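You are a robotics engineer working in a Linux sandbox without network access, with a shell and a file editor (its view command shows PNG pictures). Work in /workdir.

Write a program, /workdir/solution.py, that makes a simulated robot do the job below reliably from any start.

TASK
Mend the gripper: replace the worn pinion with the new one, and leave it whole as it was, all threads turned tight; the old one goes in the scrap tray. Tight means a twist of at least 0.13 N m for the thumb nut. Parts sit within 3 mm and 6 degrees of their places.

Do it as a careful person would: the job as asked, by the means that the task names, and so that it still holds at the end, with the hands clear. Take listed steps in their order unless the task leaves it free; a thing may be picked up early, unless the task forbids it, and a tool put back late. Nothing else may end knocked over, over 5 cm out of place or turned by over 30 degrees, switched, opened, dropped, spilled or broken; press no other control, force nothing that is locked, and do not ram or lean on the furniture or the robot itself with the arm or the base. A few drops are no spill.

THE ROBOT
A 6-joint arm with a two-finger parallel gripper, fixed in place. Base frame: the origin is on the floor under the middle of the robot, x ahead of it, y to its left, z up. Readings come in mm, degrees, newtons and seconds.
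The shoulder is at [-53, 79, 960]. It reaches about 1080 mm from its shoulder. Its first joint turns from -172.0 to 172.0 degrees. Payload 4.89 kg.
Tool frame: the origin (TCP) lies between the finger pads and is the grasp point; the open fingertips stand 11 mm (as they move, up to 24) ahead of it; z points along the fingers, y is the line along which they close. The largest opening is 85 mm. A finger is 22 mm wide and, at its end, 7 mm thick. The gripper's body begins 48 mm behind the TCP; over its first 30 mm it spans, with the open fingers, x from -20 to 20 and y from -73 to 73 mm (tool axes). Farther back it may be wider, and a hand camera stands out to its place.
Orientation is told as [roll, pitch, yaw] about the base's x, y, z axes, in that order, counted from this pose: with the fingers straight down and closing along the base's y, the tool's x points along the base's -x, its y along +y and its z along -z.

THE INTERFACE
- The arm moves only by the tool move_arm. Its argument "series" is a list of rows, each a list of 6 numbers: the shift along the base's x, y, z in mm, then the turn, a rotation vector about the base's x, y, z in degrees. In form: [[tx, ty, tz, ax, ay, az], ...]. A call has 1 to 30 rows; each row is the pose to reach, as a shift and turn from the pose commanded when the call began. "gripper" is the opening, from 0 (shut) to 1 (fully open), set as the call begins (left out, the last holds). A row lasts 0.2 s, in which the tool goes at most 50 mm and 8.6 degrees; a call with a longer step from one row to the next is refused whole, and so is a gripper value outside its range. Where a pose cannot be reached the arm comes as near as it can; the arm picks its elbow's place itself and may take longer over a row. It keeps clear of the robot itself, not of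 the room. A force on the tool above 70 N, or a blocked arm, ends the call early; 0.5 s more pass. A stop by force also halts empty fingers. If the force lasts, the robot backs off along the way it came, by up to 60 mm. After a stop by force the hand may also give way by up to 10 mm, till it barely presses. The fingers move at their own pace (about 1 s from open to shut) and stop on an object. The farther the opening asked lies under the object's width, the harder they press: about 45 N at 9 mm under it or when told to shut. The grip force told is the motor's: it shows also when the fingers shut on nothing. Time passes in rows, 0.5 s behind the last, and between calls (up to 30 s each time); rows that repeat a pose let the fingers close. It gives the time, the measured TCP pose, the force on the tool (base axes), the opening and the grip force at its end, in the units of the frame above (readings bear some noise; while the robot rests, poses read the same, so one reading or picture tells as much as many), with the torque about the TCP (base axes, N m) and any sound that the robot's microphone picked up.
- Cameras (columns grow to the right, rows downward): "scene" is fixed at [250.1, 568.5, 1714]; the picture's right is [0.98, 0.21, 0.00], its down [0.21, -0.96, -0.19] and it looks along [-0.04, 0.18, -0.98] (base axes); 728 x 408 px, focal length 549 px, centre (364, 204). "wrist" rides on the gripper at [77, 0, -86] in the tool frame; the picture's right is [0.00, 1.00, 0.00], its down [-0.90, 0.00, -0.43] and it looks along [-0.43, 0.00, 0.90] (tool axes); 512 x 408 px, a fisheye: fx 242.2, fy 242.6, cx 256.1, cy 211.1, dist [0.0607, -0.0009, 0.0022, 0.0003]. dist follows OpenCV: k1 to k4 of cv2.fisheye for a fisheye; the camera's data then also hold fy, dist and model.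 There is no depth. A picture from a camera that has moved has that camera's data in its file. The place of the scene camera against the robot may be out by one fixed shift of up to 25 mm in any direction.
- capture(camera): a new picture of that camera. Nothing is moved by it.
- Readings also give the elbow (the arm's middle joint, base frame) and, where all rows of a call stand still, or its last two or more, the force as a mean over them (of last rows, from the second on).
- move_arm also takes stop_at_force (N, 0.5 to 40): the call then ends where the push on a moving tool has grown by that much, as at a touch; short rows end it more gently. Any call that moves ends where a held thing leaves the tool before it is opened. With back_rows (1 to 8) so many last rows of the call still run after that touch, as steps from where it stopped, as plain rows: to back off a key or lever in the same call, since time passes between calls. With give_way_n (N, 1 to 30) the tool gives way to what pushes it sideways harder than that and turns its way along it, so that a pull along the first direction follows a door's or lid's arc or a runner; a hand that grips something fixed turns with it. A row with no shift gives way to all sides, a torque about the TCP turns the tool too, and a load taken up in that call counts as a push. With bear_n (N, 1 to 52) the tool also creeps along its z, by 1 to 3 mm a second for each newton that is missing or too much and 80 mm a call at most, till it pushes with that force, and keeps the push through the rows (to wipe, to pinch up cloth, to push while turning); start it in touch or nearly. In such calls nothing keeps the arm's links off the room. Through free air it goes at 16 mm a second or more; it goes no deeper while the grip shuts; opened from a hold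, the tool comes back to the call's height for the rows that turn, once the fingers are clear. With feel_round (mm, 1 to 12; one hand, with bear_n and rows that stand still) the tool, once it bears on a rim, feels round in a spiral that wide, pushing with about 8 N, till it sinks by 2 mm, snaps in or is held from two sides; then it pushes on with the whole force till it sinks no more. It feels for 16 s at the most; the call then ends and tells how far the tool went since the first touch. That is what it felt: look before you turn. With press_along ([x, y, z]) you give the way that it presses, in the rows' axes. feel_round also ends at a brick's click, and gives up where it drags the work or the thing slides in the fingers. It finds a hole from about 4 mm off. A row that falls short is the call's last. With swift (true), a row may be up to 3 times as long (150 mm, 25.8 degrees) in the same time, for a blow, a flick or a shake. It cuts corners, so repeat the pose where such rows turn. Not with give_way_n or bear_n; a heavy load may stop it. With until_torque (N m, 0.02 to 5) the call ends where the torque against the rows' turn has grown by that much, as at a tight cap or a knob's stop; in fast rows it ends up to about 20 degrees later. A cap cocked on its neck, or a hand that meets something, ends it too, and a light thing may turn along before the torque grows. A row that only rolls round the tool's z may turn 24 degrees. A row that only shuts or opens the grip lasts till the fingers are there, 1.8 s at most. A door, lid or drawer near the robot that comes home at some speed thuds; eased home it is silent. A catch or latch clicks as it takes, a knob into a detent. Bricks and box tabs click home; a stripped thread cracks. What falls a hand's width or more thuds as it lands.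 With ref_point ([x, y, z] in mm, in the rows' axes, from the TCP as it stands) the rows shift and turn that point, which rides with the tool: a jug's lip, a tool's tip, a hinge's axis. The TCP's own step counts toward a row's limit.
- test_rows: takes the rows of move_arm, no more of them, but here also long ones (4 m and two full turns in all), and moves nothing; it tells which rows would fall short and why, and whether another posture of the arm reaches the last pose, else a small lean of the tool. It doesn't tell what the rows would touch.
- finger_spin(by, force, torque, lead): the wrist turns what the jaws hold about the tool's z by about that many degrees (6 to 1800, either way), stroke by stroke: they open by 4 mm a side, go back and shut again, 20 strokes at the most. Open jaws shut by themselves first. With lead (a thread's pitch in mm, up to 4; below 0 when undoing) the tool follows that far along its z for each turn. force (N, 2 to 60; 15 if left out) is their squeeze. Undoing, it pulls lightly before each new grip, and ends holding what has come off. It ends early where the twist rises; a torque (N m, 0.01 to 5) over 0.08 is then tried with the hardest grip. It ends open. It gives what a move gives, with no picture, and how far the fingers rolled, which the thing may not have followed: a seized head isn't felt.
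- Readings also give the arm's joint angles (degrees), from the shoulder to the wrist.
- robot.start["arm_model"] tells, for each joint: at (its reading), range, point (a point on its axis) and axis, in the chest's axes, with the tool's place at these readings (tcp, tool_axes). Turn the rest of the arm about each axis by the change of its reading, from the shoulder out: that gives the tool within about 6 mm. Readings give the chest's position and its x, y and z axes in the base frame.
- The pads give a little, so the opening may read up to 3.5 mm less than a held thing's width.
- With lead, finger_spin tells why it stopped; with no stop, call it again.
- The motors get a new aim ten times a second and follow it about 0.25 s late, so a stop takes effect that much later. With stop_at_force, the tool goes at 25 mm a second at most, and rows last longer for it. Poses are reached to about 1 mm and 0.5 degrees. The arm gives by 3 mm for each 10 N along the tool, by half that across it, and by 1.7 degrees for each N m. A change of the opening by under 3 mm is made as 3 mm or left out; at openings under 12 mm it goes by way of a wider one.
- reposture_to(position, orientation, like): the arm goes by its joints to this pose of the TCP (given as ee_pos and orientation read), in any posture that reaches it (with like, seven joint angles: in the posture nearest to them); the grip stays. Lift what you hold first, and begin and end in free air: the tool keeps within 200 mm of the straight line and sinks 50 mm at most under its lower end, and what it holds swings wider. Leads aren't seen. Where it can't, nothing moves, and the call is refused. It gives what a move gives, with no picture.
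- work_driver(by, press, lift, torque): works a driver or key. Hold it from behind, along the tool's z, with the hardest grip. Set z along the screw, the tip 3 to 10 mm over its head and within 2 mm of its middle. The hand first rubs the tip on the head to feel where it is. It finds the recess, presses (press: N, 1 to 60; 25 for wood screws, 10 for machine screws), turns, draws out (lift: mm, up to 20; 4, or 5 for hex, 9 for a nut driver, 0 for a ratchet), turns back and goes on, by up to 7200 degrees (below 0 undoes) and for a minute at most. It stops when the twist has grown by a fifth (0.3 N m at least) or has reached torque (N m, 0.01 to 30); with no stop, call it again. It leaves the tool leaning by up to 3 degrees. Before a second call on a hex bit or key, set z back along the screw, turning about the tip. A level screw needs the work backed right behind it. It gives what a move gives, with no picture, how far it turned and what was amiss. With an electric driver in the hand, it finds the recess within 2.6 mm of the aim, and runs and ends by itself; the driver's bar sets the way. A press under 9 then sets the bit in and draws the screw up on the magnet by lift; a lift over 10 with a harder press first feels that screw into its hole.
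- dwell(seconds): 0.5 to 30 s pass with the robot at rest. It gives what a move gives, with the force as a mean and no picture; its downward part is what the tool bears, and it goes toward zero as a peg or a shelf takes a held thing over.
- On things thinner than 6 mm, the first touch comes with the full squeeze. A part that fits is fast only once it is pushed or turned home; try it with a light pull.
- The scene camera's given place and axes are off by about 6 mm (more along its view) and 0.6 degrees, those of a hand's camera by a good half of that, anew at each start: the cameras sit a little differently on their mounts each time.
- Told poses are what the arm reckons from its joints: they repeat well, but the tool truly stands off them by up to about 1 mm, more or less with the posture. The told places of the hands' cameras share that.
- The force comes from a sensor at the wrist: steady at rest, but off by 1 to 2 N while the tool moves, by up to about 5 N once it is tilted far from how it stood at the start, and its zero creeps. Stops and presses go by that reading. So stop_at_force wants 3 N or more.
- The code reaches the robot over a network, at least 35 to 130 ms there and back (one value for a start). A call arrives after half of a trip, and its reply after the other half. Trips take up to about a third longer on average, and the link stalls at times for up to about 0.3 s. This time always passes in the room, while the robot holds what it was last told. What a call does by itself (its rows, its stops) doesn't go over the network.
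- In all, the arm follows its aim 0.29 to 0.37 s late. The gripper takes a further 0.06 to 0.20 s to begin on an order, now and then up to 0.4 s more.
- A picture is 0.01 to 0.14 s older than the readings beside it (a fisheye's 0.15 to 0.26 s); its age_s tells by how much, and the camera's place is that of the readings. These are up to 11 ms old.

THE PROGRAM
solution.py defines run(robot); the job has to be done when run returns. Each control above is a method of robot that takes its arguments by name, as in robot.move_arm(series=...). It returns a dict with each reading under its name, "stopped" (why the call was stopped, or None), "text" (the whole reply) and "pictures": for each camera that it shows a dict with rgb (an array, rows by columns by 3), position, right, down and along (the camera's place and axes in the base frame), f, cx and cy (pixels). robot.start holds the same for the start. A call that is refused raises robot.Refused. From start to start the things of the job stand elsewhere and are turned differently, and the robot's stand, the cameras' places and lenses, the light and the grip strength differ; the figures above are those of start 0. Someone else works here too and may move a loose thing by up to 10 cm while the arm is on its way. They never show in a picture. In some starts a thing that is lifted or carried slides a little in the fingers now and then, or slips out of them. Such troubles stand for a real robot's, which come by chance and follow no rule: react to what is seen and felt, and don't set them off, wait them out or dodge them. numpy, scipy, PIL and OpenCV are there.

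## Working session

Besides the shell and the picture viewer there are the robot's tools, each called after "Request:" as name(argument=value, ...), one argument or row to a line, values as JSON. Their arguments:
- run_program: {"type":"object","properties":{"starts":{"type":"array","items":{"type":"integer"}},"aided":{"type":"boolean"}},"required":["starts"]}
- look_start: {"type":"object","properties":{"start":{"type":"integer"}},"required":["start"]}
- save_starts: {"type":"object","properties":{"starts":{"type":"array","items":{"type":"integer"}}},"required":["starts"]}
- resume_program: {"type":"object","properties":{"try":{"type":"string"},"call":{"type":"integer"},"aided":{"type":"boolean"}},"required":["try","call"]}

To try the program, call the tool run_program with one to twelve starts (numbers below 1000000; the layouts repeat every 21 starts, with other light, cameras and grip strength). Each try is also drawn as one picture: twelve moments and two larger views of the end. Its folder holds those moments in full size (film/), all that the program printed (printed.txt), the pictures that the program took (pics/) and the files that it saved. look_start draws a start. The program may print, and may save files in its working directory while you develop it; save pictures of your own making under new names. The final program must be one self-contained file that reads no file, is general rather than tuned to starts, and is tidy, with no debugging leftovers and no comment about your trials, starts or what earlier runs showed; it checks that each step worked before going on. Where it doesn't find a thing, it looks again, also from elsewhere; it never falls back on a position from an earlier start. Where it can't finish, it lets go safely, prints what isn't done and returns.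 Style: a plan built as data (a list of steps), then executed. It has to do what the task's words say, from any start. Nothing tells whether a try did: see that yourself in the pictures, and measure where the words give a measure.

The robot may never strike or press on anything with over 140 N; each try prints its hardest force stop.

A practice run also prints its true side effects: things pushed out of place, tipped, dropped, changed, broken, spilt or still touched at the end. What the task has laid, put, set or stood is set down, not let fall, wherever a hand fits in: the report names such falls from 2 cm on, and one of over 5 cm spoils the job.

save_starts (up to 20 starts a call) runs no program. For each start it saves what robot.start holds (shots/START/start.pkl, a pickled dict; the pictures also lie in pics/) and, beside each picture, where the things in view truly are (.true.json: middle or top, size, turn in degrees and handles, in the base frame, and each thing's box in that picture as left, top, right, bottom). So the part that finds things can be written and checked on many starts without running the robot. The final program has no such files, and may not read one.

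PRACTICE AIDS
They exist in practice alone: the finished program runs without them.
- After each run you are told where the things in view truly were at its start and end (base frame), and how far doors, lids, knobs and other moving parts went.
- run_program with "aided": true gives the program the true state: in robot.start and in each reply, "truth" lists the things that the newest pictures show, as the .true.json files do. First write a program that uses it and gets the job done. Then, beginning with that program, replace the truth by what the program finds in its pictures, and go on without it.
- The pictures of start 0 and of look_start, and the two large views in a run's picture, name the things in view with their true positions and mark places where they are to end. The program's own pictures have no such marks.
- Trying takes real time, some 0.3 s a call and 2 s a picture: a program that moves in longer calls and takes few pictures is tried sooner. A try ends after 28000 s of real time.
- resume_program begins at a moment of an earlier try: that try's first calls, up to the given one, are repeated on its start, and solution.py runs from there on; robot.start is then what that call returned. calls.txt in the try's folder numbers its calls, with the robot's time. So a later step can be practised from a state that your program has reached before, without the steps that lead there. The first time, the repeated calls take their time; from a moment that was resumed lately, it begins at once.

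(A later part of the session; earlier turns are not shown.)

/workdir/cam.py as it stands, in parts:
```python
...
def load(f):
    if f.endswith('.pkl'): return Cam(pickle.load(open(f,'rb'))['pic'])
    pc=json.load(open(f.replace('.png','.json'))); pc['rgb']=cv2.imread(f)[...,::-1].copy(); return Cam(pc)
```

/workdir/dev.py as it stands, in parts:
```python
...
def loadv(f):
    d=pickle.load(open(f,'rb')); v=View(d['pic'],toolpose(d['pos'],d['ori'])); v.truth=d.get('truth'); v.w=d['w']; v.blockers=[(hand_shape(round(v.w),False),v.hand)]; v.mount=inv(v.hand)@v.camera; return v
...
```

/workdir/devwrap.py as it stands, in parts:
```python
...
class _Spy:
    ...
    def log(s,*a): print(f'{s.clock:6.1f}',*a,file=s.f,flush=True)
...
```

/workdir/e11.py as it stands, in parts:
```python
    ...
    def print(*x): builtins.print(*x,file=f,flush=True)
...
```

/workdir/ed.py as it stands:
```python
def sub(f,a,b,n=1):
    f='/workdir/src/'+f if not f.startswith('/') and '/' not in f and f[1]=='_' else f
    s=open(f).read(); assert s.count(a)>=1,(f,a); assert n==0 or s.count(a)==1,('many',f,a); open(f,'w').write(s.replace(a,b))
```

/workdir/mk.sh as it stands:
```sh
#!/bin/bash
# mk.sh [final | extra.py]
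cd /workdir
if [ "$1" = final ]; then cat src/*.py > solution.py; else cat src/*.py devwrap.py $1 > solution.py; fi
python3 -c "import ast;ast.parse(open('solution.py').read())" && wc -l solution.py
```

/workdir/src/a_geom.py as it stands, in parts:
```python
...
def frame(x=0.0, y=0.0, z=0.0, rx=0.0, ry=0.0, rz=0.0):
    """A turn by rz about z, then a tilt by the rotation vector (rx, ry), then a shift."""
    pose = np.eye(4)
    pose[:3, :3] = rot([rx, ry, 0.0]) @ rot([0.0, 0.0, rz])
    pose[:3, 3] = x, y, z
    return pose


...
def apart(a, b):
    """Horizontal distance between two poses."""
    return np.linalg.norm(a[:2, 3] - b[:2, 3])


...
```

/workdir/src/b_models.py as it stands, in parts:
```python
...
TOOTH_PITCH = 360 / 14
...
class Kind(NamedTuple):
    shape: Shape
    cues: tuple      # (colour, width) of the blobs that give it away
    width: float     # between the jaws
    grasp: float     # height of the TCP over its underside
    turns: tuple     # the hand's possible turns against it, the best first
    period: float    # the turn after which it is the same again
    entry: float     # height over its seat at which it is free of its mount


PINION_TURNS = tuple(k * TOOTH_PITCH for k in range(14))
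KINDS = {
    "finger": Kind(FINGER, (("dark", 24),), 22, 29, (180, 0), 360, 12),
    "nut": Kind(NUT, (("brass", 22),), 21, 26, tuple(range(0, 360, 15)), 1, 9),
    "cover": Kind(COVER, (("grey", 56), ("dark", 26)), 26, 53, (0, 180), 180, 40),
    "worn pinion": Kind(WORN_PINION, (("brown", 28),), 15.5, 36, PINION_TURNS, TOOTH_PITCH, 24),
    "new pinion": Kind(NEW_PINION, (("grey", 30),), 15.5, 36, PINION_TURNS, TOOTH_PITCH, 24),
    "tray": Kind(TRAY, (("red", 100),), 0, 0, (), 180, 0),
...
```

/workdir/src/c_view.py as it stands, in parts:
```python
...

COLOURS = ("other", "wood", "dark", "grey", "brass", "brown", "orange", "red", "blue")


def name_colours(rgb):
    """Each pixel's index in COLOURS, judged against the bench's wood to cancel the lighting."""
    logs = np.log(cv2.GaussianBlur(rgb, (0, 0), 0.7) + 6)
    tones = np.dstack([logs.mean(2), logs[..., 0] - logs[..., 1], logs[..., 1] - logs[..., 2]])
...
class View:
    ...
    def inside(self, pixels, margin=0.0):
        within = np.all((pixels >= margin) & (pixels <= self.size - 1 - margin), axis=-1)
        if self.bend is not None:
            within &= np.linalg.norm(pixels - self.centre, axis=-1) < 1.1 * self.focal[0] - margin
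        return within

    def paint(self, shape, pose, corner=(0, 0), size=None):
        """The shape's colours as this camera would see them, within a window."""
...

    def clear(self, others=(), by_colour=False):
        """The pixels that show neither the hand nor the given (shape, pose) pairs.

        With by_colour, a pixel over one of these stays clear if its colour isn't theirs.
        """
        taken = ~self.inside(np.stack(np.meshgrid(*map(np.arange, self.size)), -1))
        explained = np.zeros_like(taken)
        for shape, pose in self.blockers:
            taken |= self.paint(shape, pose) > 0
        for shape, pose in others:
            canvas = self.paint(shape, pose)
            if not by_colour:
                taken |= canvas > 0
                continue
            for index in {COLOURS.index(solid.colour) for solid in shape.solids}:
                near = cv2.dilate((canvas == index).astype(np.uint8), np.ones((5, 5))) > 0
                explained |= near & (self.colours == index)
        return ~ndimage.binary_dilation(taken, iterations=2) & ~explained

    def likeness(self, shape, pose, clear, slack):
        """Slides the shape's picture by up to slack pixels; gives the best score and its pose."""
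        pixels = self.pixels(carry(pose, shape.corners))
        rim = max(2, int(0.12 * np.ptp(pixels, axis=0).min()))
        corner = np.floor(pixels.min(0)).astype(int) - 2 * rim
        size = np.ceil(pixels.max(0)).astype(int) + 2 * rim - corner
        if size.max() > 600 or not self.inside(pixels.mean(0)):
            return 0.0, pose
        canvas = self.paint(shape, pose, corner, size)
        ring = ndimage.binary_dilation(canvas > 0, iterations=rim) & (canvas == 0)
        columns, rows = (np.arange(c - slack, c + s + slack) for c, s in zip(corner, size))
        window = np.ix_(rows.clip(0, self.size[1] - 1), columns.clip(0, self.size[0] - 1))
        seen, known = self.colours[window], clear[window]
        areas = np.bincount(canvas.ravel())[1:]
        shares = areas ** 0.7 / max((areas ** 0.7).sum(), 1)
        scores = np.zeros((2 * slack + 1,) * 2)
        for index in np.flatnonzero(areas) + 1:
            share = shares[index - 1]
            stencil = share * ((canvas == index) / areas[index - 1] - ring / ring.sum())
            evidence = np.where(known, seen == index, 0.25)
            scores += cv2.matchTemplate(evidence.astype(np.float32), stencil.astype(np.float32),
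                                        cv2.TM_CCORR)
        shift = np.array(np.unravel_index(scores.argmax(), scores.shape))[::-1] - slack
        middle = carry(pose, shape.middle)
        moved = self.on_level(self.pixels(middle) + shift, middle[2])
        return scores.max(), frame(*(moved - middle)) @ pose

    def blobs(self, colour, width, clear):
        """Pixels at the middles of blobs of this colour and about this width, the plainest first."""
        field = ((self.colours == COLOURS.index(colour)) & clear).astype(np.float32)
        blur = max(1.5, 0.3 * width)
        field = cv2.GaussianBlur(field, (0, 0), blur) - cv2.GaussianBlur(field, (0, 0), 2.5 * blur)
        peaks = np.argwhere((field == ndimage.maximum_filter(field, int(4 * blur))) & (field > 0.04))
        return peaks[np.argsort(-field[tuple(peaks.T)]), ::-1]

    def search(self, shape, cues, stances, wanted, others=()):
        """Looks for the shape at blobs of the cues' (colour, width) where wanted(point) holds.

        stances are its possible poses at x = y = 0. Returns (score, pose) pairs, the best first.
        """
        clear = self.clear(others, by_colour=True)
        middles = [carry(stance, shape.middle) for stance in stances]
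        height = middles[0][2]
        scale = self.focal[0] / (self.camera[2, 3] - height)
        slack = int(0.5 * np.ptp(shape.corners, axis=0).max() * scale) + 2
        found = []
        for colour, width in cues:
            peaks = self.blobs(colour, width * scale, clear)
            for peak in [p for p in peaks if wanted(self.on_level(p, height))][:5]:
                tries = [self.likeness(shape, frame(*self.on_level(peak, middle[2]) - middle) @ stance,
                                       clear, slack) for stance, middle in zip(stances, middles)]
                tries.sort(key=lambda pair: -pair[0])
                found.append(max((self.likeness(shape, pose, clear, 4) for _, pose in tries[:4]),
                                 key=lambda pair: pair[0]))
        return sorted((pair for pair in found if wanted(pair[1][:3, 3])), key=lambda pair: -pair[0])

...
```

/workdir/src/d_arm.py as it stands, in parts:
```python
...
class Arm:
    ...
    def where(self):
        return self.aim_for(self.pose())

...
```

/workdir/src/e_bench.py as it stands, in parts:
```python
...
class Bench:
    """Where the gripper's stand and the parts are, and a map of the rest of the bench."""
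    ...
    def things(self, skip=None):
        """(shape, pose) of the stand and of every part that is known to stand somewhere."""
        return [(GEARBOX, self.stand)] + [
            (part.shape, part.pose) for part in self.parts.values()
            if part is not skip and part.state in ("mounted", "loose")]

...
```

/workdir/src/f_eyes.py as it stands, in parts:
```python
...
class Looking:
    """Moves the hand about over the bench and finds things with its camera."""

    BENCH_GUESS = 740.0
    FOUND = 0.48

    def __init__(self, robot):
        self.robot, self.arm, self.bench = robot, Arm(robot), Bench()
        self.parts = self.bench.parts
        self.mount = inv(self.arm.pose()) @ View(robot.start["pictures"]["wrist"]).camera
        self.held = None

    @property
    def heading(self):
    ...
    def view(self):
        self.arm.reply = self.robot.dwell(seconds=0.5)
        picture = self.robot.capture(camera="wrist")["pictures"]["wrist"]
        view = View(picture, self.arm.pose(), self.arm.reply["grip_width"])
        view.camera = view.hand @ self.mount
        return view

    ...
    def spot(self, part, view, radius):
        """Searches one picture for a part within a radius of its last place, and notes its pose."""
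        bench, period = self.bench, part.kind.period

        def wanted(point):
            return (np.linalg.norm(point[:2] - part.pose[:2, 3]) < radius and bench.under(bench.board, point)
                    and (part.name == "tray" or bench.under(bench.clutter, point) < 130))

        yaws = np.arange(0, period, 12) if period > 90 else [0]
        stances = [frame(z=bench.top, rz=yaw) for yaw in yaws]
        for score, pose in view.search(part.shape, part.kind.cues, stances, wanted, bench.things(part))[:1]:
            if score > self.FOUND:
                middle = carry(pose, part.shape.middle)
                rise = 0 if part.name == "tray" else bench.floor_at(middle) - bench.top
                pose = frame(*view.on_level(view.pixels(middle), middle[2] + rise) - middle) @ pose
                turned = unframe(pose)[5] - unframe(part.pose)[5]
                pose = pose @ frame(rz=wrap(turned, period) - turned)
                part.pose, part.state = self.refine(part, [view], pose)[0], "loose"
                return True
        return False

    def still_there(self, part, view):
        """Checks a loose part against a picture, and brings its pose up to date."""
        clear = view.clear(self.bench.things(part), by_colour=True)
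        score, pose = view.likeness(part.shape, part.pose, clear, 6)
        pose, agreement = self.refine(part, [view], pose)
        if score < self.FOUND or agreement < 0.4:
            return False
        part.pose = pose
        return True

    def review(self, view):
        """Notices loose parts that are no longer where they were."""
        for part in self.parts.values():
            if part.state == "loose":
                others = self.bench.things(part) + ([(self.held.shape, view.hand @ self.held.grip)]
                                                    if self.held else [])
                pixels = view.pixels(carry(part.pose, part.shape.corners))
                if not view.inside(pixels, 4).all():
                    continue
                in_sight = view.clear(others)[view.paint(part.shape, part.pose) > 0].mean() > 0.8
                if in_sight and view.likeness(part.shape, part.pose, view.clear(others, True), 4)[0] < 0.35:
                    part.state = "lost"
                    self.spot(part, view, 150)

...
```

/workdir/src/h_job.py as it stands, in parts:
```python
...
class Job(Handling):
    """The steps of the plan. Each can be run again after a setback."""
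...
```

View /workdir/tmp/v.png

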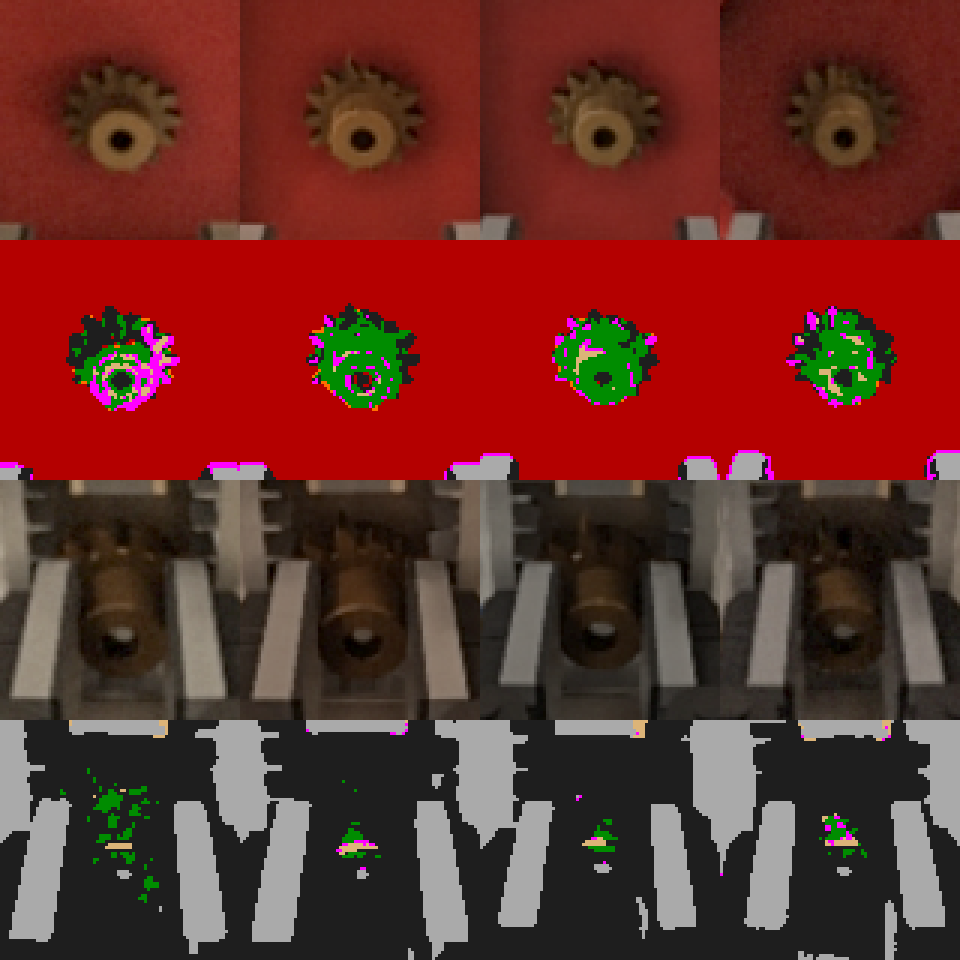

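```bash
cd /workdir && python3 - <<'EOF'
from ed import sub
s=open('src/c_view.py').read()
i=s.index('    def clear(self'); j=s.index('    def likeness(')
s=s[:i]+'''    def clear(self, others=()):
        """The pixels that show neither the hand nor the given (shape, pose) pairs."""
        taken = ~self.inside(np.stack(np.meshgrid(*map(np.arange, self.size)), -1))
        for shape, pose in (*self.blockers, *others):
            taken |= self.paint(shape, pose) > 0
        return ~ndimage.binary_dilation(taken, iterations=2)

    def labels(self, others=()):
        """The pixels' colours: wood where the given things account for them, -1 behind the hand."""
        labels = self.colours.copy()
        for shape, pose in others:
            canvas = self.paint(shape, pose)
            for index in {COLOURS.index(solid.colour) for solid in shape.solids}:
                near = cv2.dilate((canvas == index).astype(np.uint8), np.ones((5, 5))) > 0
                labels[near & (self.colours == index)] = COLOURS.index("wood")
        return np.where(self.clear(), labels, -1)

'''+s[j:]
open('src/c_view.py','w').write(s)
sub('c_view.py','def likeness(self, shape, pose, clear, slack):','def likeness(self, shape, pose, labels, slack):')
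sub('c_view.py','        seen, known = self.colours[window], clear[window]\n','')
sub('c_view.py','''            evidence = np.where(known, seen == index, 0.25)
            scores += cv2.matchTemplate(evidence.astype(np.float32), stencil.astype(np.float32),
                                        cv2.TM_CCORR)
''','''            scores += cv2.matchTemplate(EVIDENCE[index][labels[window]], stencil.astype(np.float32),
                                        cv2.TM_CCORR)
''')
sub('c_view.py','''"red", "blue")

''','''"red", "blue")
# How well a pixel's label (column; the last is "hidden") speaks for a colour (row).
EVIDENCE = np.c_[np.eye(len(COLOURS)), np.full(len(COLOURS), 0.25)].astype(np.float32)
EVIDENCE[COLOURS.index("brown"), [COLOURS.index("other"), COLOURS.index("dark")]] = 0.6

''')
sub('c_view.py','def blobs(self, colour, width, clear):','def blobs(self, colour, width, labels):')
sub('c_view.py','((self.colours == COLOURS.index(colour)) & clear).astype','(labels == COLOURS.index(colour)).astype')
sub('c_view.py','clear = self.clear(others, by_colour=True)','labels = self.labels(others)')
sub('c_view.py','width * scale, clear)','width * scale, labels)')
sub('c_view.py','clear, slack) for stance','labels, slack) for stance')
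sub('c_view.py','pose, clear, 4) for _','pose, labels, 4) for _')
sub('f_eyes.py','''        clear = view.clear(self.bench.things(part), by_colour=True)
        score, pose = view.likeness(part.shape, part.pose, clear, 6)
''','''        score, pose = view.likeness(part.shape, part.pose, view.labels(self.bench.things(part)), 6)
''')
sub('f_eyes.py','view.clear(others, True), 4)','view.labels(others), 4)')
EOF
cat > t2.py <<'EOF'
exec(open('dev.py').read())
def restore(run,n):
    f=f'runs/{run}/{n:03d}.pkl'; d=pickle.load(open(f,'rb')); v=loadv(f); v.camera=v.hand@d['mount']
    j=Job.__new__(Job); j.bench=Bench(); j.parts=j.bench.parts; j.bench.stand=d['stand']; j.mount=d['mount']; j.held=None
    for k,(st,pose,grip,seat) in d['parts'].items():
        p=j.parts[k]; p.state,p.pose,p.grip,p.seat=st,pose,grip,seat
        if st=='held': j.held=p
    return j,v
if __name__=='__main__':
  for s in range(4):
    for n in (37,38,39,40,41,42):
        j,v=restore(f'017_start{s}',n); p=j.parts['worn pinion']
        sc=v.likeness(p.shape,p.pose,v.labels(j.bench.things(p)),6)[0]
        r=v.search(p.shape,p.kind.cues,[frame(z=740)],lambda q:True,j.bench.things(p))
        print(s,n,round(sc,2),[(round(a,2),int(apart(b,p.pose))) for a,b in r])
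EOF
python3 t2.py
```

```text
0 37 0.48 [(np.float64(0.5), 2), (np.float64(0.1), 49), (np.float64(0.09), 121)]
0 38 0.54 [(np.float64(0.55), 0), (np.float64(0.2), 105), (np.float64(0.14), 73), (np.float64(0.12), 76), (np.float64(0.07), 121)]
0 39 0.49 [(np.float64(0.49), 1), (np.float64(0.24), 102), (np.float64(0.18), 76), (np.float64(0.13), 77), (np.float64(0.09), 119)]
0 40 0.54 [(np.float64(0.55), 0), (np.float64(0.23), 102), (np.float64(0.14), 79), (np.float64(0.11), 72)]
0 41 0.18 [(np.float64(0.29), 58), (np.float64(0.24), 114), (np.float64(0.24), 114), (np.float64(0.18), 18), (np.float64(0.11), 268)]
0 42 0.47 [(np.float64(0.47), 9), (np.float64(0.32), 605), (np.float64(0.22), 96), (np.float64(0.22), 116), (np.float64(0.14), 299)]
1 37 0.61 [(np.float64(0.63), 2), (np.float64(0.12), 124), (0.0, 149)]
1 38 0.57 [(np.float64(0.58), 0), (np.float64(0.15), 123), (0.0, 123)]
1 39 0.5 [(np.float64(0.51), 1), (np.float64(0.19), 130), (np.float64(0.15), 125), (np.float64(0.09), 156)]
1 40 0.52 [(np.float64(0.52), 0), (np.float64(0.15), 124), (0.0, 137)]
1 41 0.34 [(np.float64(0.37), 17), (np.float64(0.23), 164), (np.float64(0.18), 121), (np.float64(0.17), 741), (np.float64(0.13), 510)]
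1 42 0.44 [(np.float64(0.45), 9), (np.float64(0.22), 153), (np.float64(0.2), 192), (np.float64(0.13), 271), (np.float64(0.11), 410)]
2 37 0.59 [(np.float64(0.61), 2), (np.float64(0.1), 195)]
2 38 0.57 [(np.float64(0.58), 0), (np.float64(0.12), 196)]
2 39 0.49 [(np.float64(0.51), 0), (np.float64(0.11), 199)]
2 40 0.53 [(np.float64(0.55), 1), (np.float64(0.14), 197)]
2 41 0.4 [(np.float64(0.42), 15), (np.float64(0.14), 420), (np.float64(0.11), 164), (np.float64(0.1), 954)]
2 42 0.45 [(np.float64(0.46), 9), (np.float64(0.28), 730), (np.float64(0.17), 654), (np.float64(0.13), 195), (np.float64(0.08), 445)]
3 37 0.61 [(np.float64(0.61), 1), (np.float64(0.27), 104)]
3 38 0.54 [(np.float64(0.55), 0)]
3 39 0.47 [(np.float64(0.49), 0)]
3 40 0.42 [(np.float64(0.44), 1)]
3 41 0.43 [(np.float64(0.45), 12), (np.float64(0.17), 337), (np.float64(0.15), 381), (np.float64(0.13), 637), (np.float64(0.08), 693)]
3 42 0.47 [(np.float64(0.47), 7), (np.float64(0.15), 136), (np.float64(0.14), 697), (np.float64(0.13), 385), (np.float64(0.12), 351)]
```

```bash
cd /workdir && python3 - <<'EOF'
from ed import sub
sub('b_models.py','''    entry: float     # height over its seat at which it is free of its mount
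''','''    entry: float     # height over its seat at which it is free of its mount
    likeness: float  # the least that it must score in a picture to count as found
''')
sub('b_models.py','360, 12),','360, 12, 0.48),')
sub('b_models.py',', 1, 9),',', 1, 9, 0.48),')
sub('b_models.py','180, 40),','180, 40, 0.48),')
sub('b_models.py','''28),), 15.5, 36, PINION_TURNS, TOOTH_PITCH, 24),''','''28),), 15.5, 36, PINION_TURNS, TOOTH_PITCH, 24, 0.37),''')
sub('b_models.py','''30),), 15.5, 36, PINION_TURNS, TOOTH_PITCH, 24),''','''30),), 15.5, 36, PINION_TURNS, TOOTH_PITCH, 24, 0.48),''')
sub('b_models.py','180, 0),\n}','180, 0, 0.48),\n}')
sub('f_eyes.py','    FOUND = 0.48\n','')
sub('f_eyes.py','self.FOUND','part.kind.likeness',0)
sub('f_eyes.py','4)[0] < 0.35','4)[0] < part.kind.likeness - 0.13')
EOF
./mk.sh
```

```text
1483 solution.py
```

Request:
run_program(
  starts=[0,1,2,3,4,5,6,7,8,9],
  aided=true,
)

```text
start 0: the program ran to its end; ended at 989 s after 602 calls; force stops 0; side effects: none; picture: runs/018_start0/film.png
truly, at the start (base frame, mm): new pinion middle [141.0, 609.0, 751.0], turned 129.0 degrees; gear cover middle [210.0, 770.0, 835.0], turned 0.0 degrees; toothed slide middle [219.0, 775.0, 835.0], turned -180.0 degrees; thumb nut middle [132.0, 770.0, 850.0], turned 0.0 degrees; gripper finger middle [171.0, 770.0, 876.0], turned 0.0 degrees; thumb nut middle [288.0, 770.0, 850.0], turned 0.0 degrees; gripper finger middle [249.0, 770.0, 876.0], turned -180.0 degrees; scrap tray top [353.0, 766.0, 744.0], turned 94.0 degrees
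truly, at the end (base frame, mm): gear cover middle [210.0, 770.0, 835.0], turned 0.0 degrees; thumb nut middle [132.0, 770.0, 850.0], turned 44.0 degrees; gripper finger middle [172.0, 770.0, 876.0], turned 1.0 degrees; thumb nut middle [288.0, 770.0, 850.0], turned 0.0 degrees; gripper finger middle [248.0, 770.0, 876.0], turned 180.0 degrees; worn pinion middle [353.0, 767.0, 755.0], turned -176.0 degrees; scrap tray top [353.0, 766.0, 744.0], turned 94.0 degrees; scrap tray middle [353.0, 766.0, 752.0], turned 94.0 degrees; leaflet middle [96.0, 1033.0, 873.0], turned 16.0 degrees
put_in cover: it did not find its seat; trying again
The gripper is mended.
clock 989.1

start 1: the program ran to its end; ended at 1020 s after 619 calls; force stops 0; side effects: none; picture: runs/018_start1/film.png
truly, at the start (base frame, mm): new pinion middle [25.0, 796.0, 751.0], turned 143.0 degrees; gear cover middle [210.0, 870.0, 835.0], turned 0.0 degrees; thumb nut middle [132.0, 870.0, 850.0], turned 0.0 degrees; gripper finger middle [171.0, 870.0, 876.0], turned 0.0 degrees; thumb nut middle [288.0, 870.0, 850.0], turned 0.0 degrees; gripper finger middle [249.0, 870.0, 876.0], turned -180.0 degrees; scrap tray top [460.0, 760.0, 744.0], turned 0.0 degrees; scrap tray middle [460.0, 760.0, 752.0], turned 0.0 degrees
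truly, at the end (base frame, mm): gear cover middle [210.0, 870.0, 835.0], turned 0.0 degrees; thumb nut middle [132.0, 870.0, 850.0], turned 46.0 degrees; gripper finger middle [171.0, 870.0, 876.0], turned 0.0 degrees; thumb nut middle [288.0, 870.0, 850.0], turned 106.0 degrees; gripper finger middle [248.0, 870.0, 876.0], turned -180.0 degrees; worn pinion middle [459.0, 760.0, 755.0], turned -2.0 degrees; scrap tray top [460.0, 760.0, 744.0], turned 0.0 degrees; leaflet middle [137.0, 1106.0, 873.0], turned -2.0 degrees; scrap tray middle [460.0, 760.0, 752.0], turned 0.0 degrees
put_in cover: it did not find its seat; trying again
screw_on right nut: the jaws shut to 0 mm, not to about 21 mm; trying again
The gripper is mended.
clock 1019.7

start 2: the program ran to its end; ended at 819 s after 483 calls; force stops 0; side effects: none; picture: runs/018_start2/film.png
truly, at the start (base frame, mm): new pinion middle [246.0, 850.0, 751.0], turned 117.0 degrees; gear cover middle [310.0, 770.0, 835.0], turned 0.0 degrees; toothed slide middle [319.0, 775.0, 835.0], turned -180.0 degrees; thumb nut middle [232.0, 770.0, 850.0], turned 0.0 degrees; gripper finger middle [271.0, 770.0, 876.0], turned 0.0 degrees; thumb nut middle [388.0, 770.0, 850.0], turned 0.0 degrees; gripper finger middle [349.0, 770.0, 876.0], turned -180.0 degrees; scrap tray top [560.0, 660.0, 744.0], turned 0.0 degrees
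truly, at the end (base frame, mm): gear cover middle [310.0, 770.0, 835.0], turned 0.0 degrees; thumb nut middle [232.0, 770.0, 850.0], turned -52.0 degrees; gripper finger middle [271.0, 770.0, 876.0], turned 0.0 degrees; thumb nut middle [388.0, 770.0, 850.0], turned 45.0 degrees; gripper finger middle [347.0, 770.0, 876.0], turned -180.0 degrees; worn pinion middle [560.0, 660.0, 755.0], turned -6.0 degrees; scrap tray top [560.0, 660.0, 744.0], turned 0.0 degrees; scrap tray middle [560.0, 660.0, 752.0], turned 0.0 degrees; leaflet middle [273.0, 1056.0, 873.0], turned 15.0 degrees
The gripper is mended.
clock 818.6

start 3: the program ran to its end; ended at 871 s after 493 calls; force stops 0; side effects: none; picture: runs/018_start3/film.png
truly, at the start (base frame, mm): new pinion middle [70.0, 689.0, 751.0], turned -178.0 degrees; gear cover middle [210.0, 820.0, 835.0], turned 0.0 degrees; thumb nut middle [132.0, 820.0, 850.0], turned 0.0 degrees; gripper finger middle [171.0, 820.0, 876.0], turned 0.0 degrees; thumb nut middle [288.0, 820.0, 850.0], turned 0.0 degrees; gripper finger middle [249.0, 820.0, 876.0], turned -180.0 degrees; scrap tray top [372.0, 804.0, 744.0], turned -158.0 degrees
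truly, at the end (base frame, mm): gear cover middle [210.0, 820.0, 835.0], turned 0.0 degrees; thumb nut middle [132.0, 820.0, 850.0], turned 139.0 degrees; gripper finger middle [171.0, 820.0, 876.0], turned 0.0 degrees; thumb nut middle [288.0, 820.0, 850.0], turned 16.0 degrees; gripper finger middle [249.0, 820.0, 876.0], turned -180.0 degrees; worn pinion middle [383.0, 807.0, 755.0], turned 63.0 degrees; scrap tray top [372.0, 804.0, 744.0], turned -158.0 degrees; scrap tray middle [372.0, 804.0, 752.0], turned -158.0 degrees; leaflet middle [277.0, 1071.0, 873.0], turned -3.0 degrees; tennis ball middle [562.0, 777.0, 777.0], turned 23.0 degrees; blue dish middle [562.0, 777.0, 751.0], turned 23.0 degrees
The gripper is mended.
clock 871.0

start 4: the program ran to its end; ended at 935 s after 523 calls; force stops 0; side effects: none; picture: runs/018_start4/film.png
truly, at the start (base frame, mm): new pinion middle [459.0, 509.0, 751.0], turned -75.0 degrees; gear cover middle [728.0, 502.0, 835.0], turned -45.0 degrees; thumb nut middle [673.0, 557.0, 850.0], turned -45.0 degrees; gripper finger middle [701.0, 530.0, 876.0], turned -45.0 degrees; thumb nut middle [783.0, 447.0, 850.0], turned -45.0 degrees; gripper finger middle [756.0, 475.0, 876.0], turned 135.0 degrees; scrap tray top [827.0, 248.0, 744.0], turned -45.0 degrees
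truly, at the end (base frame, mm): gear cover middle [728.0, 503.0, 835.0], turned -45.0 degrees; thumb nut middle [673.0, 557.0, 850.0], turned 2.0 degrees; gripper finger middle [701.0, 530.0, 876.0], turned -45.0 degrees; thumb nut middle [783.0, 447.0, 850.0], turned -7.0 degrees; gripper finger middle [755.0, 476.0, 876.0], turned 135.0 degrees; worn pinion middle [828.0, 248.0, 755.0], turned -51.0 degrees; scrap tray top [827.0, 248.0, 744.0], turned -45.0 degrees; leaflet middle [851.0, 686.0, 873.0], turned -43.0 degrees; scrap tray middle [827.0, 248.0, 752.0], turned -45.0 degrees; tennis ball middle [973.0, 293.0, 777.0], turned -13.0 degrees; blue dish middle [973.0, 293.0, 751.0], turned -13.0 degrees
The gripper is mended.
clock 935.1

start 5: the program ran to its end; ended at 801 s after 461 calls; force stops 0; side effects: none; picture: runs/018_start5/film.png
truly, at the start (base frame, mm): new pinion middle [94.0, 640.0, 751.0], turned 177.0 degrees; gear cover middle [210.0, 820.0, 835.0], turned 0.0 degrees; thumb nut middle [132.0, 820.0, 850.0], turned 0.0 degrees; gripper finger middle [171.0, 820.0, 876.0], turned 0.0 degrees; thumb nut middle [288.0, 820.0, 850.0], turned 0.0 degrees; gripper finger middle [249.0, 820.0, 876.0], turned -180.0 degrees; scrap tray top [351.0, 812.0, 744.0], turned -146.0 degrees
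truly, at the end (base frame, mm): gear cover middle [210.0, 820.0, 835.0], turned 0.0 degrees; thumb nut middle [132.0, 820.0, 850.0], turned -134.0 degrees; gripper finger middle [172.0, 820.0, 876.0], turned 0.0 degrees; thumb nut middle [288.0, 820.0, 850.0], turned 61.0 degrees; gripper finger middle [248.0, 820.0, 876.0], turned -180.0 degrees; worn pinion middle [352.0, 812.0, 755.0], turned -178.0 degrees; scrap tray top [351.0, 812.0, 744.0], turned -146.0 degrees; scrap tray middle [351.0, 812.0, 752.0], turned -146.0 degrees; leaflet middle [228.0, 1115.0, 873.0], turned 6.0 degrees
remove cover: it slipped out of the jaws; trying again
The gripper is mended.
clock 801.4

start 6: the program ran to its end; ended at 405 s after 237 calls; force stops 0; side effects: service hood is still touched; picture: runs/018_start6/film.png
truly, at the start (base frame, mm): new pinion middle [373.0, 631.0, 751.0], turned 158.0 degrees; gear cover middle [260.0, 720.0, 835.0], turned 0.0 degrees; toothed slide middle [269.0, 725.0, 835.0], turned -180.0 degrees; thumb nut middle [182.0, 720.0, 850.0], turned 0.0 degrees; gripper finger middle [221.0, 720.0, 876.0], turned 0.0 degrees; thumb nut middle [338.0, 720.0, 850.0], turned 0.0 degrees; gripper finger middle [299.0, 720.0, 876.0], turned -180.0 degrees; scrap tray top [510.0, 610.0, 744.0], turned 0.0 degrees
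truly, at the end (base frame, mm): new pinion middle [373.0, 631.0, 751.0], turned 158.0 degrees; gear cover middle [220.0, 576.0, 815.0], turned 0.0 degrees; toothed slide middle [251.0, 715.0, 835.0], turned 0.0 degrees; toothed slide middle [269.0, 725.0, 835.0], turned 180.0 degrees; thumb nut middle [129.0, 570.0, 747.0], turned 141.0 degrees; gripper finger middle [61.0, 650.0, 773.0], turned 0.0 degrees; thumb nut middle [420.0, 725.0, 747.0], turned 63.0 degrees; gripper finger middle [438.0, 800.0, 773.0], turned 180.0 degrees; worn pinion middle [260.0, 720.0, 826.0], turned 0.0 degrees; scrap tray top [510.0, 610.0, 744.0], turned 0.0 degrees; scrap tray middle [510.0, 610.0, 752.0], turned 0.0 degrees; leaflet middle [167.0, 931.0, 873.0], turned 6.0 degrees
unscrew left nut: it slipped out of the jaws; trying again
remove cover: it did not come down on the place that was meant; trying again
remove cover: it did not come down on the place that was meant; trying again
remove cover: it did not come down on the place that was meant; trying again
remove cover: it did not come down on the place that was meant; trying again
remove cover: it did not come down on the place that was meant; trying again
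remove cover: it did not come down on the place that was meant; trying again
remove cover: it did not come down on the place that was meant; trying again
Stopped: too many setbacks. Not done: remove cover; scrap worn pinion; put_in new pinion; put_in cover; screw_on left nut; screw_on right nut; click_on left finger; click_on right finger; check
clock 404.6

start 7: the program ran to its end; ended at 604 s after 346 calls; force stops 0; side effects: none; picture: runs/018_start7/film.png
truly, at the start (base frame, mm): new pinion middle [303.0, 797.0, 751.0], turned -110.0 degrees; gear cover middle [160.0, 770.0, 835.0], turned 0.0 degrees; thumb nut middle [82.0, 770.0, 850.0], turned 0.0 degrees; gripper finger middle [121.0, 770.0, 876.0], turned 0.0 degrees; thumb nut middle [238.0, 770.0, 850.0], turned 0.0 degrees; gripper finger middle [199.0, 770.0, 876.0], turned -180.0 degrees; scrap tray top [297.0, 697.0, 744.0], turned 6.0 degrees
truly, at the end (base frame, mm): gear cover middle [160.0, 770.0, 835.0], turned 0.0 degrees; toothed slide middle [150.0, 765.0, 835.0], turned 0.0 degrees; toothed slide middle [170.0, 776.0, 835.0], turned 180.0 degrees; thumb nut middle [-68.0, 691.0, 750.0], turned 65.0 degrees; gripper finger middle [-58.0, 775.0, 773.0], turned 0.0 degrees; thumb nut middle [240.0, 595.0, 747.0], turned 69.0 degrees; gripper finger middle [378.0, 850.0, 773.0], turned -180.0 degrees; worn pinion middle [297.0, 698.0, 755.0], turned -2.0 degrees; scrap tray top [297.0, 697.0, 744.0], turned 6.0 degrees; leaflet middle [29.0, 1021.0, 873.0], turned -7.0 degrees; scrap tray middle [297.0, 697.0, 752.0], turned 6.0 degrees
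unscrew left nut: it slipped out of the jaws; trying again
screw_on left nut: the jaws shut to 15 mm, not to about 21 mm; trying again
screw_on left nut: the jaws shut to 15 mm, not to about 21 mm; trying again
screw_on left nut: the jaws shut to 15 mm, not to about 21 mm; trying again
screw_on left nut: the jaws shut to 15 mm, not to about 21 mm; trying again
screw_on left nut: the jaws shut to 15 mm, not to about 21 mm; trying again
screw_on left nut: the jaws shut to 15 mm, not to about 21 mm; trying again
screw_on left nut: the jaws shut to 15 mm, not to about 21 mm; trying again
Stopped: too many setbacks. Not done: screw_on left nut; screw_on right nut; click_on left finger; click_on right finger; check
clock 603.8

start 8: the program ran to its end; ended at 1142 s after 778 calls; force stops 0; side effects: none; picture: runs/018_start8/film.png
truly, at the start (base frame, mm): new pinion middle [253.0, 934.0, 751.0], turned 68.0 degrees; gear cover middle [210.0, 820.0, 835.0], turned 0.0 degrees; toothed slide middle [219.0, 825.0, 835.0], turned -180.0 degrees; thumb nut middle [132.0, 820.0, 850.0], turned 0.0 degrees; gripper finger middle [171.0, 820.0, 876.0], turned 0.0 degrees; thumb nut middle [288.0, 820.0, 850.0], turned 0.0 degrees; gripper finger middle [249.0, 820.0, 876.0], turned -180.0 degrees; scrap tray top [460.0, 710.0, 744.0], turned 0.0 degrees; scrap tray middle [460.0, 710.0, 752.0], turned 0.0 degrees
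truly, at the end (base frame, mm): new pinion middle [350.0, 915.0, 751.0], turned 71.0 degrees; gear cover middle [231.0, 675.0, 760.0], turned 0.0 degrees; toothed slide middle [201.0, 815.0, 835.0], turned 0.0 degrees; toothed slide middle [219.0, 825.0, 835.0], turned -180.0 degrees; thumb nut middle [70.0, 660.0, 747.0], turned 78.0 degrees; gripper finger middle [32.0, 750.0, 773.0], turned 0.0 degrees; thumb nut middle [390.0, 841.0, 747.0], turned -22.0 degrees; gripper finger middle [29.0, 840.0, 773.0], turned -180.0 degrees; worn pinion middle [460.0, 710.0, 755.0], turned -2.0 degrees; scrap tray top [460.0, 710.0, 744.0], turned 0.0 degrees; tennis ball middle [520.0, 922.0, 777.0], turned 14.0 degrees; blue dish middle [520.0, 922.0, 751.0], turned 14.0 degrees; leaflet middle [195.0, 1102.0, 873.0], turned 9.0 degrees; scrap tray middle [460.0, 710.0, 752.0], turned 0.0 degrees
put_in new pinion: it could not be gripped upright; trying again
put_in new pinion: it could not be gripped upright; trying again
put_in new pinion: it could not be gripped upright; trying again
put_in new pinion: it could not be gripped upright; trying again
put_in new pinion: it could not be gripped upright; trying again
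put_in new pinion: it could not be gripped upright; trying again
put_in new pinion: it could not be gripped upright; trying again
Stopped: too many setbacks. Not done: put_in new pinion; put_in cover; screw_on left nut; screw_on right nut; click_on left finger; click_on right finger; check
clock 1141.5

start 9: the program ran to its end; ended at 1144 s after 625 calls; force stops 0; side effects: none; picture: runs/018_start9/film.png
truly, at the start (base frame, mm): new pinion middle [86.0, 651.0, 751.0], turned -63.0 degrees; gear cover middle [260.0, 720.0, 835.0], turned 0.0 degrees; toothed slide middle [269.0, 725.0, 835.0], turned -180.0 degrees; thumb nut middle [182.0, 720.0, 850.0], turned 0.0 degrees; gripper finger middle [221.0, 720.0, 876.0], turned 0.0 degrees; thumb nut middle [338.0, 720.0, 850.0], turned 0.0 degrees; gripper finger middle [299.0, 720.0, 876.0], turned -180.0 degrees; scrap tray top [510.0, 610.0, 744.0], turned 0.0 degrees
truly, at the end (base frame, mm): gear cover middle [260.0, 720.0, 835.0], turned 0.0 degrees; toothed slide middle [250.0, 715.0, 835.0], turned 0.0 degrees; toothed slide middle [269.0, 725.0, 835.0], turned 180.0 degrees; thumb nut middle [182.0, 720.0, 850.0], turned 43.0 degrees; gripper finger middle [221.0, 720.0, 876.0], turned 0.0 degrees; thumb nut middle [338.0, 720.0, 850.0], turned -16.0 degrees; gripper finger middle [138.0, 563.0, 748.0], turned -44.0 degrees; worn pinion middle [509.0, 610.0, 755.0], turned -1.0 degrees; scrap tray top [510.0, 610.0, 744.0], turned 0.0 degrees; leaflet middle [212.0, 936.0, 873.0], turned -19.0 degrees; scrap tray middle [510.0, 610.0, 752.0], turned 0.0 degrees
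click_on right finger: it slipped out of the jaws; trying again
click_on right finger: it would not stay put to be picked up; trying again
click_on right finger: it would not stay put to be picked up; trying again
click_on right finger: it would not stay put to be picked up; trying again
click_on right finger: it would not stay put to be picked up; trying again
click_on right finger: it would not stay put to be picked up; trying again
click_on right finger: it would not stay put to be picked up; trying again
Stopped: too many setbacks. Not done: click_on right finger; check
clock 1144.3
```

```bash
cd /workdir && cat > lg.sh <<'EOF'
#!/bin/bash
# lg.sh run from-pattern nlines
awk -v pat="$2" '$0~pat{p=1} p' runs/$1/log.txt | sed -e "s/stopped in row \([0-9]*\): the force on the tool changed by as much as was ask/TOUCH r\1/" -e "s/{'gripper': /{g/" -e "s/'stop_at_force': /f/" -e 's/  */ /g' -e 's/, / /g' | cut -c1-190 | head -${3:-60}
EOF
chmod +x lg.sh; ./lg.sh 018_start0 "STEP..'put_in', 'new" 75
```

```text
 416.6 == STEP ('put_in' 'new pinion')
 417.8 #241 n1 {} [353.8 767.1 852.5] [-0.1 0.0 -176.5] F [1.5 -0.2 -0.5] Mz -0.01 w 28.8 
 424.3 #242 n27 {g36} [141.5 609.2 840.8] [0.2 0.2 0.0] F [1.2 -0.7 0.3] Mz 0.01 w 36.8 
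 425.4 pic 038
 425.4 fit [-0.73 0.87 0. 0. 0. 0. ] agree 0.88
 425.4 > still_there True new pinion loose [141.41 608.87 740.07 0. 0. 0.68] err [ 0.41 -0.13 0.59] dyaw 0.3 true [141. 609. 751.] y129.0 t0
 427.0 #245 n1 {} [142.0 609.2 841.0] [0.1 0.1 0.6] F [0.7 0.2 -0.3] Mz 0.01 w 36.8 
 428.1 #246 n2 {g28} [141.4 609.2 797.6] [0.1 0.1 0.6] F [1.5 0.0 0.5] Mz 0.02 w 28.8 
 430.2 #247 n7 {f7} [141.5 609.1 776.1] [0.1 0.1 0.6] F [0.2 -0.1 0.7] Mz 0.02 w 28.8 
 431.7 #248 n1 {g0} [141.5 609.1 776.2] [0.1 0.1 0.6] F [0.2 -0.26 0.74] Mz 0.02 w 16.0 
 431.7 > seize new pinion held [ -0.03 0. -36.13 -0.1 -0.1 0.08] err [ 0.41 0.16 -0.41] dyaw 0.3 true [141. 609. 752.] y129.0 t0
 432.7 pic 039
 432.7 fit [ 0.24 -0.04 0.01 -0. -0.02 -0. ] agree 0.65
 432.7 > inspect new pinion held [ 0.21 -0.04 -36.12 -0.1 -0.12 3.43] err [0.65 0.13 0.6 ] dyaw 3.6 true [141. 609. 751.] y129.0 t0
 435.6 #251 n10 {} [210.0 769.8 899.4] [0.3 0.2 -3.3] F [1.2 0.6 0.7] Mz 0.01 w 16.0 
 436.6 pic 040
 436.6 fit [ 0.04 0.03 -0.02 -0. -0.14 -0. ] agree 0.64
 436.6 > inspect new pinion held [ 0.26 -0. -36.14 -0.1 -0.26 4.87] err [ 1.13 -0.06 -0.32] dyaw 5.2 true [209. 770. 875.] y125.0 t0
 437.6 #254 n1 {} [210.1 770.2 879.2] [0.3 0.2 -4.8] F [0.9 -0.4 -0.1] Mz 0.02 w 16.0 
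 443.9 #255 n27 {f5} [210.3 769.7 851.2] [0.3 0.2 -4.7] F [1.4 0.1 0.9] Mz 0.01 w 16.0 TOUCH r27
 443.9 > insert -0.013524986630045532 new pinion held [ 0.26 -0. -36.14 -0.1 -0.26 4.87] err [ 0.43 -0.17 -0.42] dyaw 4.7 true [210. 770. 827.] y124.0 t0
 445.0 #256 n1 {g28} [210.3 769.7 851.1] [0.3 0.2 -4.7] F [1.42 -0.1 0.54] Mz 0.02 w 28.8 
 445.0 > let_go new pinion mounted [210.44 769.87 815.06 0.19 -0.07 0.17] err [ 0.43 -0.17 0.58] dyaw 5.7 true [210. 770. 826.] y123.0 t0
 446.1 #257 n2 {} [210.4 770.0 911.3] [0.3 0.2 -4.7] F [0.9 -0.2 -0.9] Mz 0.01 w 28.8 
 446.1 == STEP ('put_in' 'cover')
 449.0 #258 n8 {g47} [290.6 625.2 858.0] [-0.1 -0.3 -0.4] F [0.8 0.0 0.6] Mz 0.02 w 47.7 
 450.0 pic 041
 450.0 fit [ 0.11 -0.49 0. -0. 0. -0.03] agree 0.94
 450.0 > still_there True cover loose [290.82 625.51 740.24 -0. -0.21 -0.06] err [-0.26 -0.49 0.59] dyaw -0.1 true [291. 626. 760.] y0.0 t0
 451.3 #261 n1 {} [290.5 625.3 858.2] [0.0 -0.3 -0.4] F [0.7 -0.1 0.6] Mz 0.02 w 47.7 
 452.4 #262 n2 {g39} [290.6 625.3 815.3] [-0.1 -0.3 -0.4] F [0.5 0.6 -0.1] Mz 0.01 w 39.7 
 454.4 #263 n7 {f7} [290.9 625.6 792.7] [0.0 -0.3 -0.4] F [0.1 0.2 0.0] Mz 0.0 w 39.7 
 455.7 #264 n1 {g0} [290.9 625.6 792.8] [-0.1 -0.3 -0.4] F [0.26 0.29 0.55] Mz -0.02 w 25.9 
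 455.7 > seize cover held [ -0.36 0. -52.56 0.1 0.09 -0. ] err [-0.26 -0.49 0.59] dyaw -0.4 true [291. 626. 760.] y0.0 t0
 456.8 pic 042
 456.8 fit [ 0.14 -0.23 -0.08 0. 0.09 -0. ] agree 0.84
 456.8 > inspect cover held [ -0.22 -0.23 -52.64 0.1 0.18 -0. ] err [ 0.91 -0.82 0.51] dyaw -0.4 true [290. 626. 760.] y0.0 t0
 459.6 #267 n10 {} [209.8 770.5 931.3] [0.0 -0.3 -0.4] F [0.6 -0.8 -0.9] Mz 0.01 w 25.9 
 460.7 pic 043
 460.7 fit [-0.03 -0.06 -0.22 -0. -0.13 0. ] agree 0.81
 460.7 > inspect cover held [ -0.25 -0.29 -52.86 0.1 0.04 0. ] err [ 0.03 -0.83 -0.01] dyaw -0.4 true [210. 771. 899.] y0.0 t0
 461.7 #270 n1 {} [210.0 770.3 912.0] [0.0 -0.3 -0.4] F [0.3 0.1 -0.7] Mz 0.01 w 25.9 
 468.4 #271 n30 {f5} [210.5 770.5 877.5] [-0.1 -0.1 -0.3] F [0.4 -0.7 -0.7] Mz 0.02 w 25.9 
 470.8 #272 n11 {f5} [210.6 770.7 871.2] [-0.1 0.2 -0.3] F [1.0 0.1 0.3] Mz 0.02 w 25.9 TOUCH r9e
 471.7 #273 n1 {} [210.6 770.2 873.7] [0.0 -0.1 -0.3] F [0.6 0.2 -1.6] Mz -0.01 w 25.9 
 472.6 #274 n1 {} [210.6 770.1 873.2] [-0.5 -0.2 0.2] F [0.6 -0.3 -0.9] Mz -0.01 w 25.9 
 473.5 #275 n1 {} [210.6 770.1 874.1] [-0.1 0.0 0.1] F [-0.1 0.0 -1.0] Mz -0.03 w 25.9 
 475.4 #276 n9 {f5} [210.5 770.2 871.5] [-0.1 -0.7 0.1] F [0.0 0.6 0.1] Mz 0.02 w 25.9 TOUCH r7e
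 476.3 #277 n1 {} [211.2 770.3 873.6] [0.2 0.0 0.0] F [0.4 -0.3 -1.3] Mz -0.06 w 25.9 
 477.2 #278 n1 {} [211.1 770.7 873.9] [0.0 0.4 -0.2] F [1.2 -2.1 -0.8] Mz -0.11 w 25.9 
 478.1 #279 n1 {} [211.0 770.4 873.4] [0.0 0.0 0.1] F [0.5 -2.0 -1.0] Mz -0.15 w 25.9 
 480.0 #280 n9 {f5} [210.9 770.6 871.8] [-0.1 -0.3 -0.1] F [0.2 -0.8 0.3] Mz 0.02 w 25.9 TOUCH r7e
 480.9 #281 n1 {} [211.3 770.4 873.9] [0.1 0.4 0.0] F [0.9 -2.7 -2.6] Mz -0.18 w 25.9 
 481.8 #282 n1 {} [211.2 770.4 874.0] [0.1 0.4 0.0] F [1.1 -2.7 -2.6] Mz -0.19 w 25.9 
 482.7 #283 n1 {} [209.9 770.5 874.1] [0.0 0.0 0.1] F [0.7 -3.0 -2.6] Mz -0.21 w 25.9 
 484.4 #284 n9 {f5} [210.1 770.5 872.2] [0.0 -0.3 0.0] F [0.0 -3.1 0.5] Mz -0.26 w 25.9 TOUCH r6e
 485.3 #285 n1 {} [210.2 770.6 873.6] [0.0 0.0 0.0] F [0.9 -3.0 -1.7] Mz -0.23 w 25.9 
 486.2 #286 n1 {} [209.7 770.5 874.0] [-0.2 0.0 0.1] F [2.1 -2.3 -1.2] Mz -0.21 w 25.9 
 488.2 #287 n9 {f5} [209.7 770.5 872.0] [-0.1 -0.4 0.0] F [1.3 -0.4 0.2] Mz -0.01 w 25.9 TOUCH r7e
 489.1 #288 n1 {} [209.7 770.4 873.1] [0.0 0.3 0.1] F [2.3 -2.9 -2.6] Mz -0.22 w 25.9 
 490.0 #289 n1 {} [209.7 770.5 873.1] [0.0 0.3 0.1] F [2.3 -2.6 -2.7] Mz -0.21 w 25.9 
 490.9 #290 n1 {} [210.0 770.0 875.8] [0.1 0.6 0.3] F [1.9 0.0 -0.2] Mz -0.02 w 25.9 
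 491.8 #291 n1 {} [209.9 770.0 874.5] [0.2 0.2 0.2] F [0.3 0.2 -1.1] Mz -0.03 w 25.9 
 493.7 #292 n9 {f5} [209.8 769.9 872.2] [0.1 -0.4 0.3] F [0.7 0.2 0.5] Mz 0.02 w 25.9 TOUCH r7e
 494.6 #293 n1 {} [209.7 770.1 873.8] [0.1 -0.1 0.3] F [0.7 0.3 -1.2] Mz 0.0 w 25.9 
 495.5 #294 n1 {} [209.9 770.2 873.6] [0.0 0.3 0.3] F [1.8 0.9 -1.2] Mz 0.0 w 25.9 
 496.4 #295 n1 {} [210.8 770.0 875.0] [0.0 0.4 0.2] F [1.1 0.9 -1.0] Mz -0.01 w 25.9 
 497.3 #296 n1 {} [210.9 770.0 874.7] [0.1 -0.1 0.2] F [1.0 0.4 -1.3] Mz -0.02 w 25.9 
 499.4 #297 n10 {f5} [210.9 770.1 872.1] [0.1 -0.3 0.2] F [0.6 0.8 1.2] Mz -0.01 w 25.9 TOUCH r8e
 500.4 #298 n1 {} [210.7 770.0 874.1] [0.1 -0.1 0.2] F [0.8 0.0 -1.2] Mz 0.0 w 25.9 
 501.2 #299 n1 {} [211.0 770.1 874.0] [-0.4 0.3 -0.2] F [-0.8 0.2 -0.3] Mz -0.01 w 25.9 
 503.2 #300 n9 {f5} [211.0 770.3 872.2] [-0.2 -0.3 -0.1] F [-0.9 0.7 0.2] Mz 0.03 w 25.9 TOUCH r7e
 504.1 #301 n1 {} [210.6 770.0 874.9] [-0.3 0.2 -0.1] F [1.2 -0.2 -0.6] Mz 0.0 w 25.9 
 505.0 #302 n1 {} [210.9 770.3 874.4] [-0.3 0.5 0.0] F [-1.8 -0.8 0.1] Mz 0.06 w 25.9 
 505.9 #303 n1 {} [210.8 770.5 874.7] [-0.3 0.3 0.1] F [-2.7 -0.6 -0.8] Mz 0.02 w 25.9 
```

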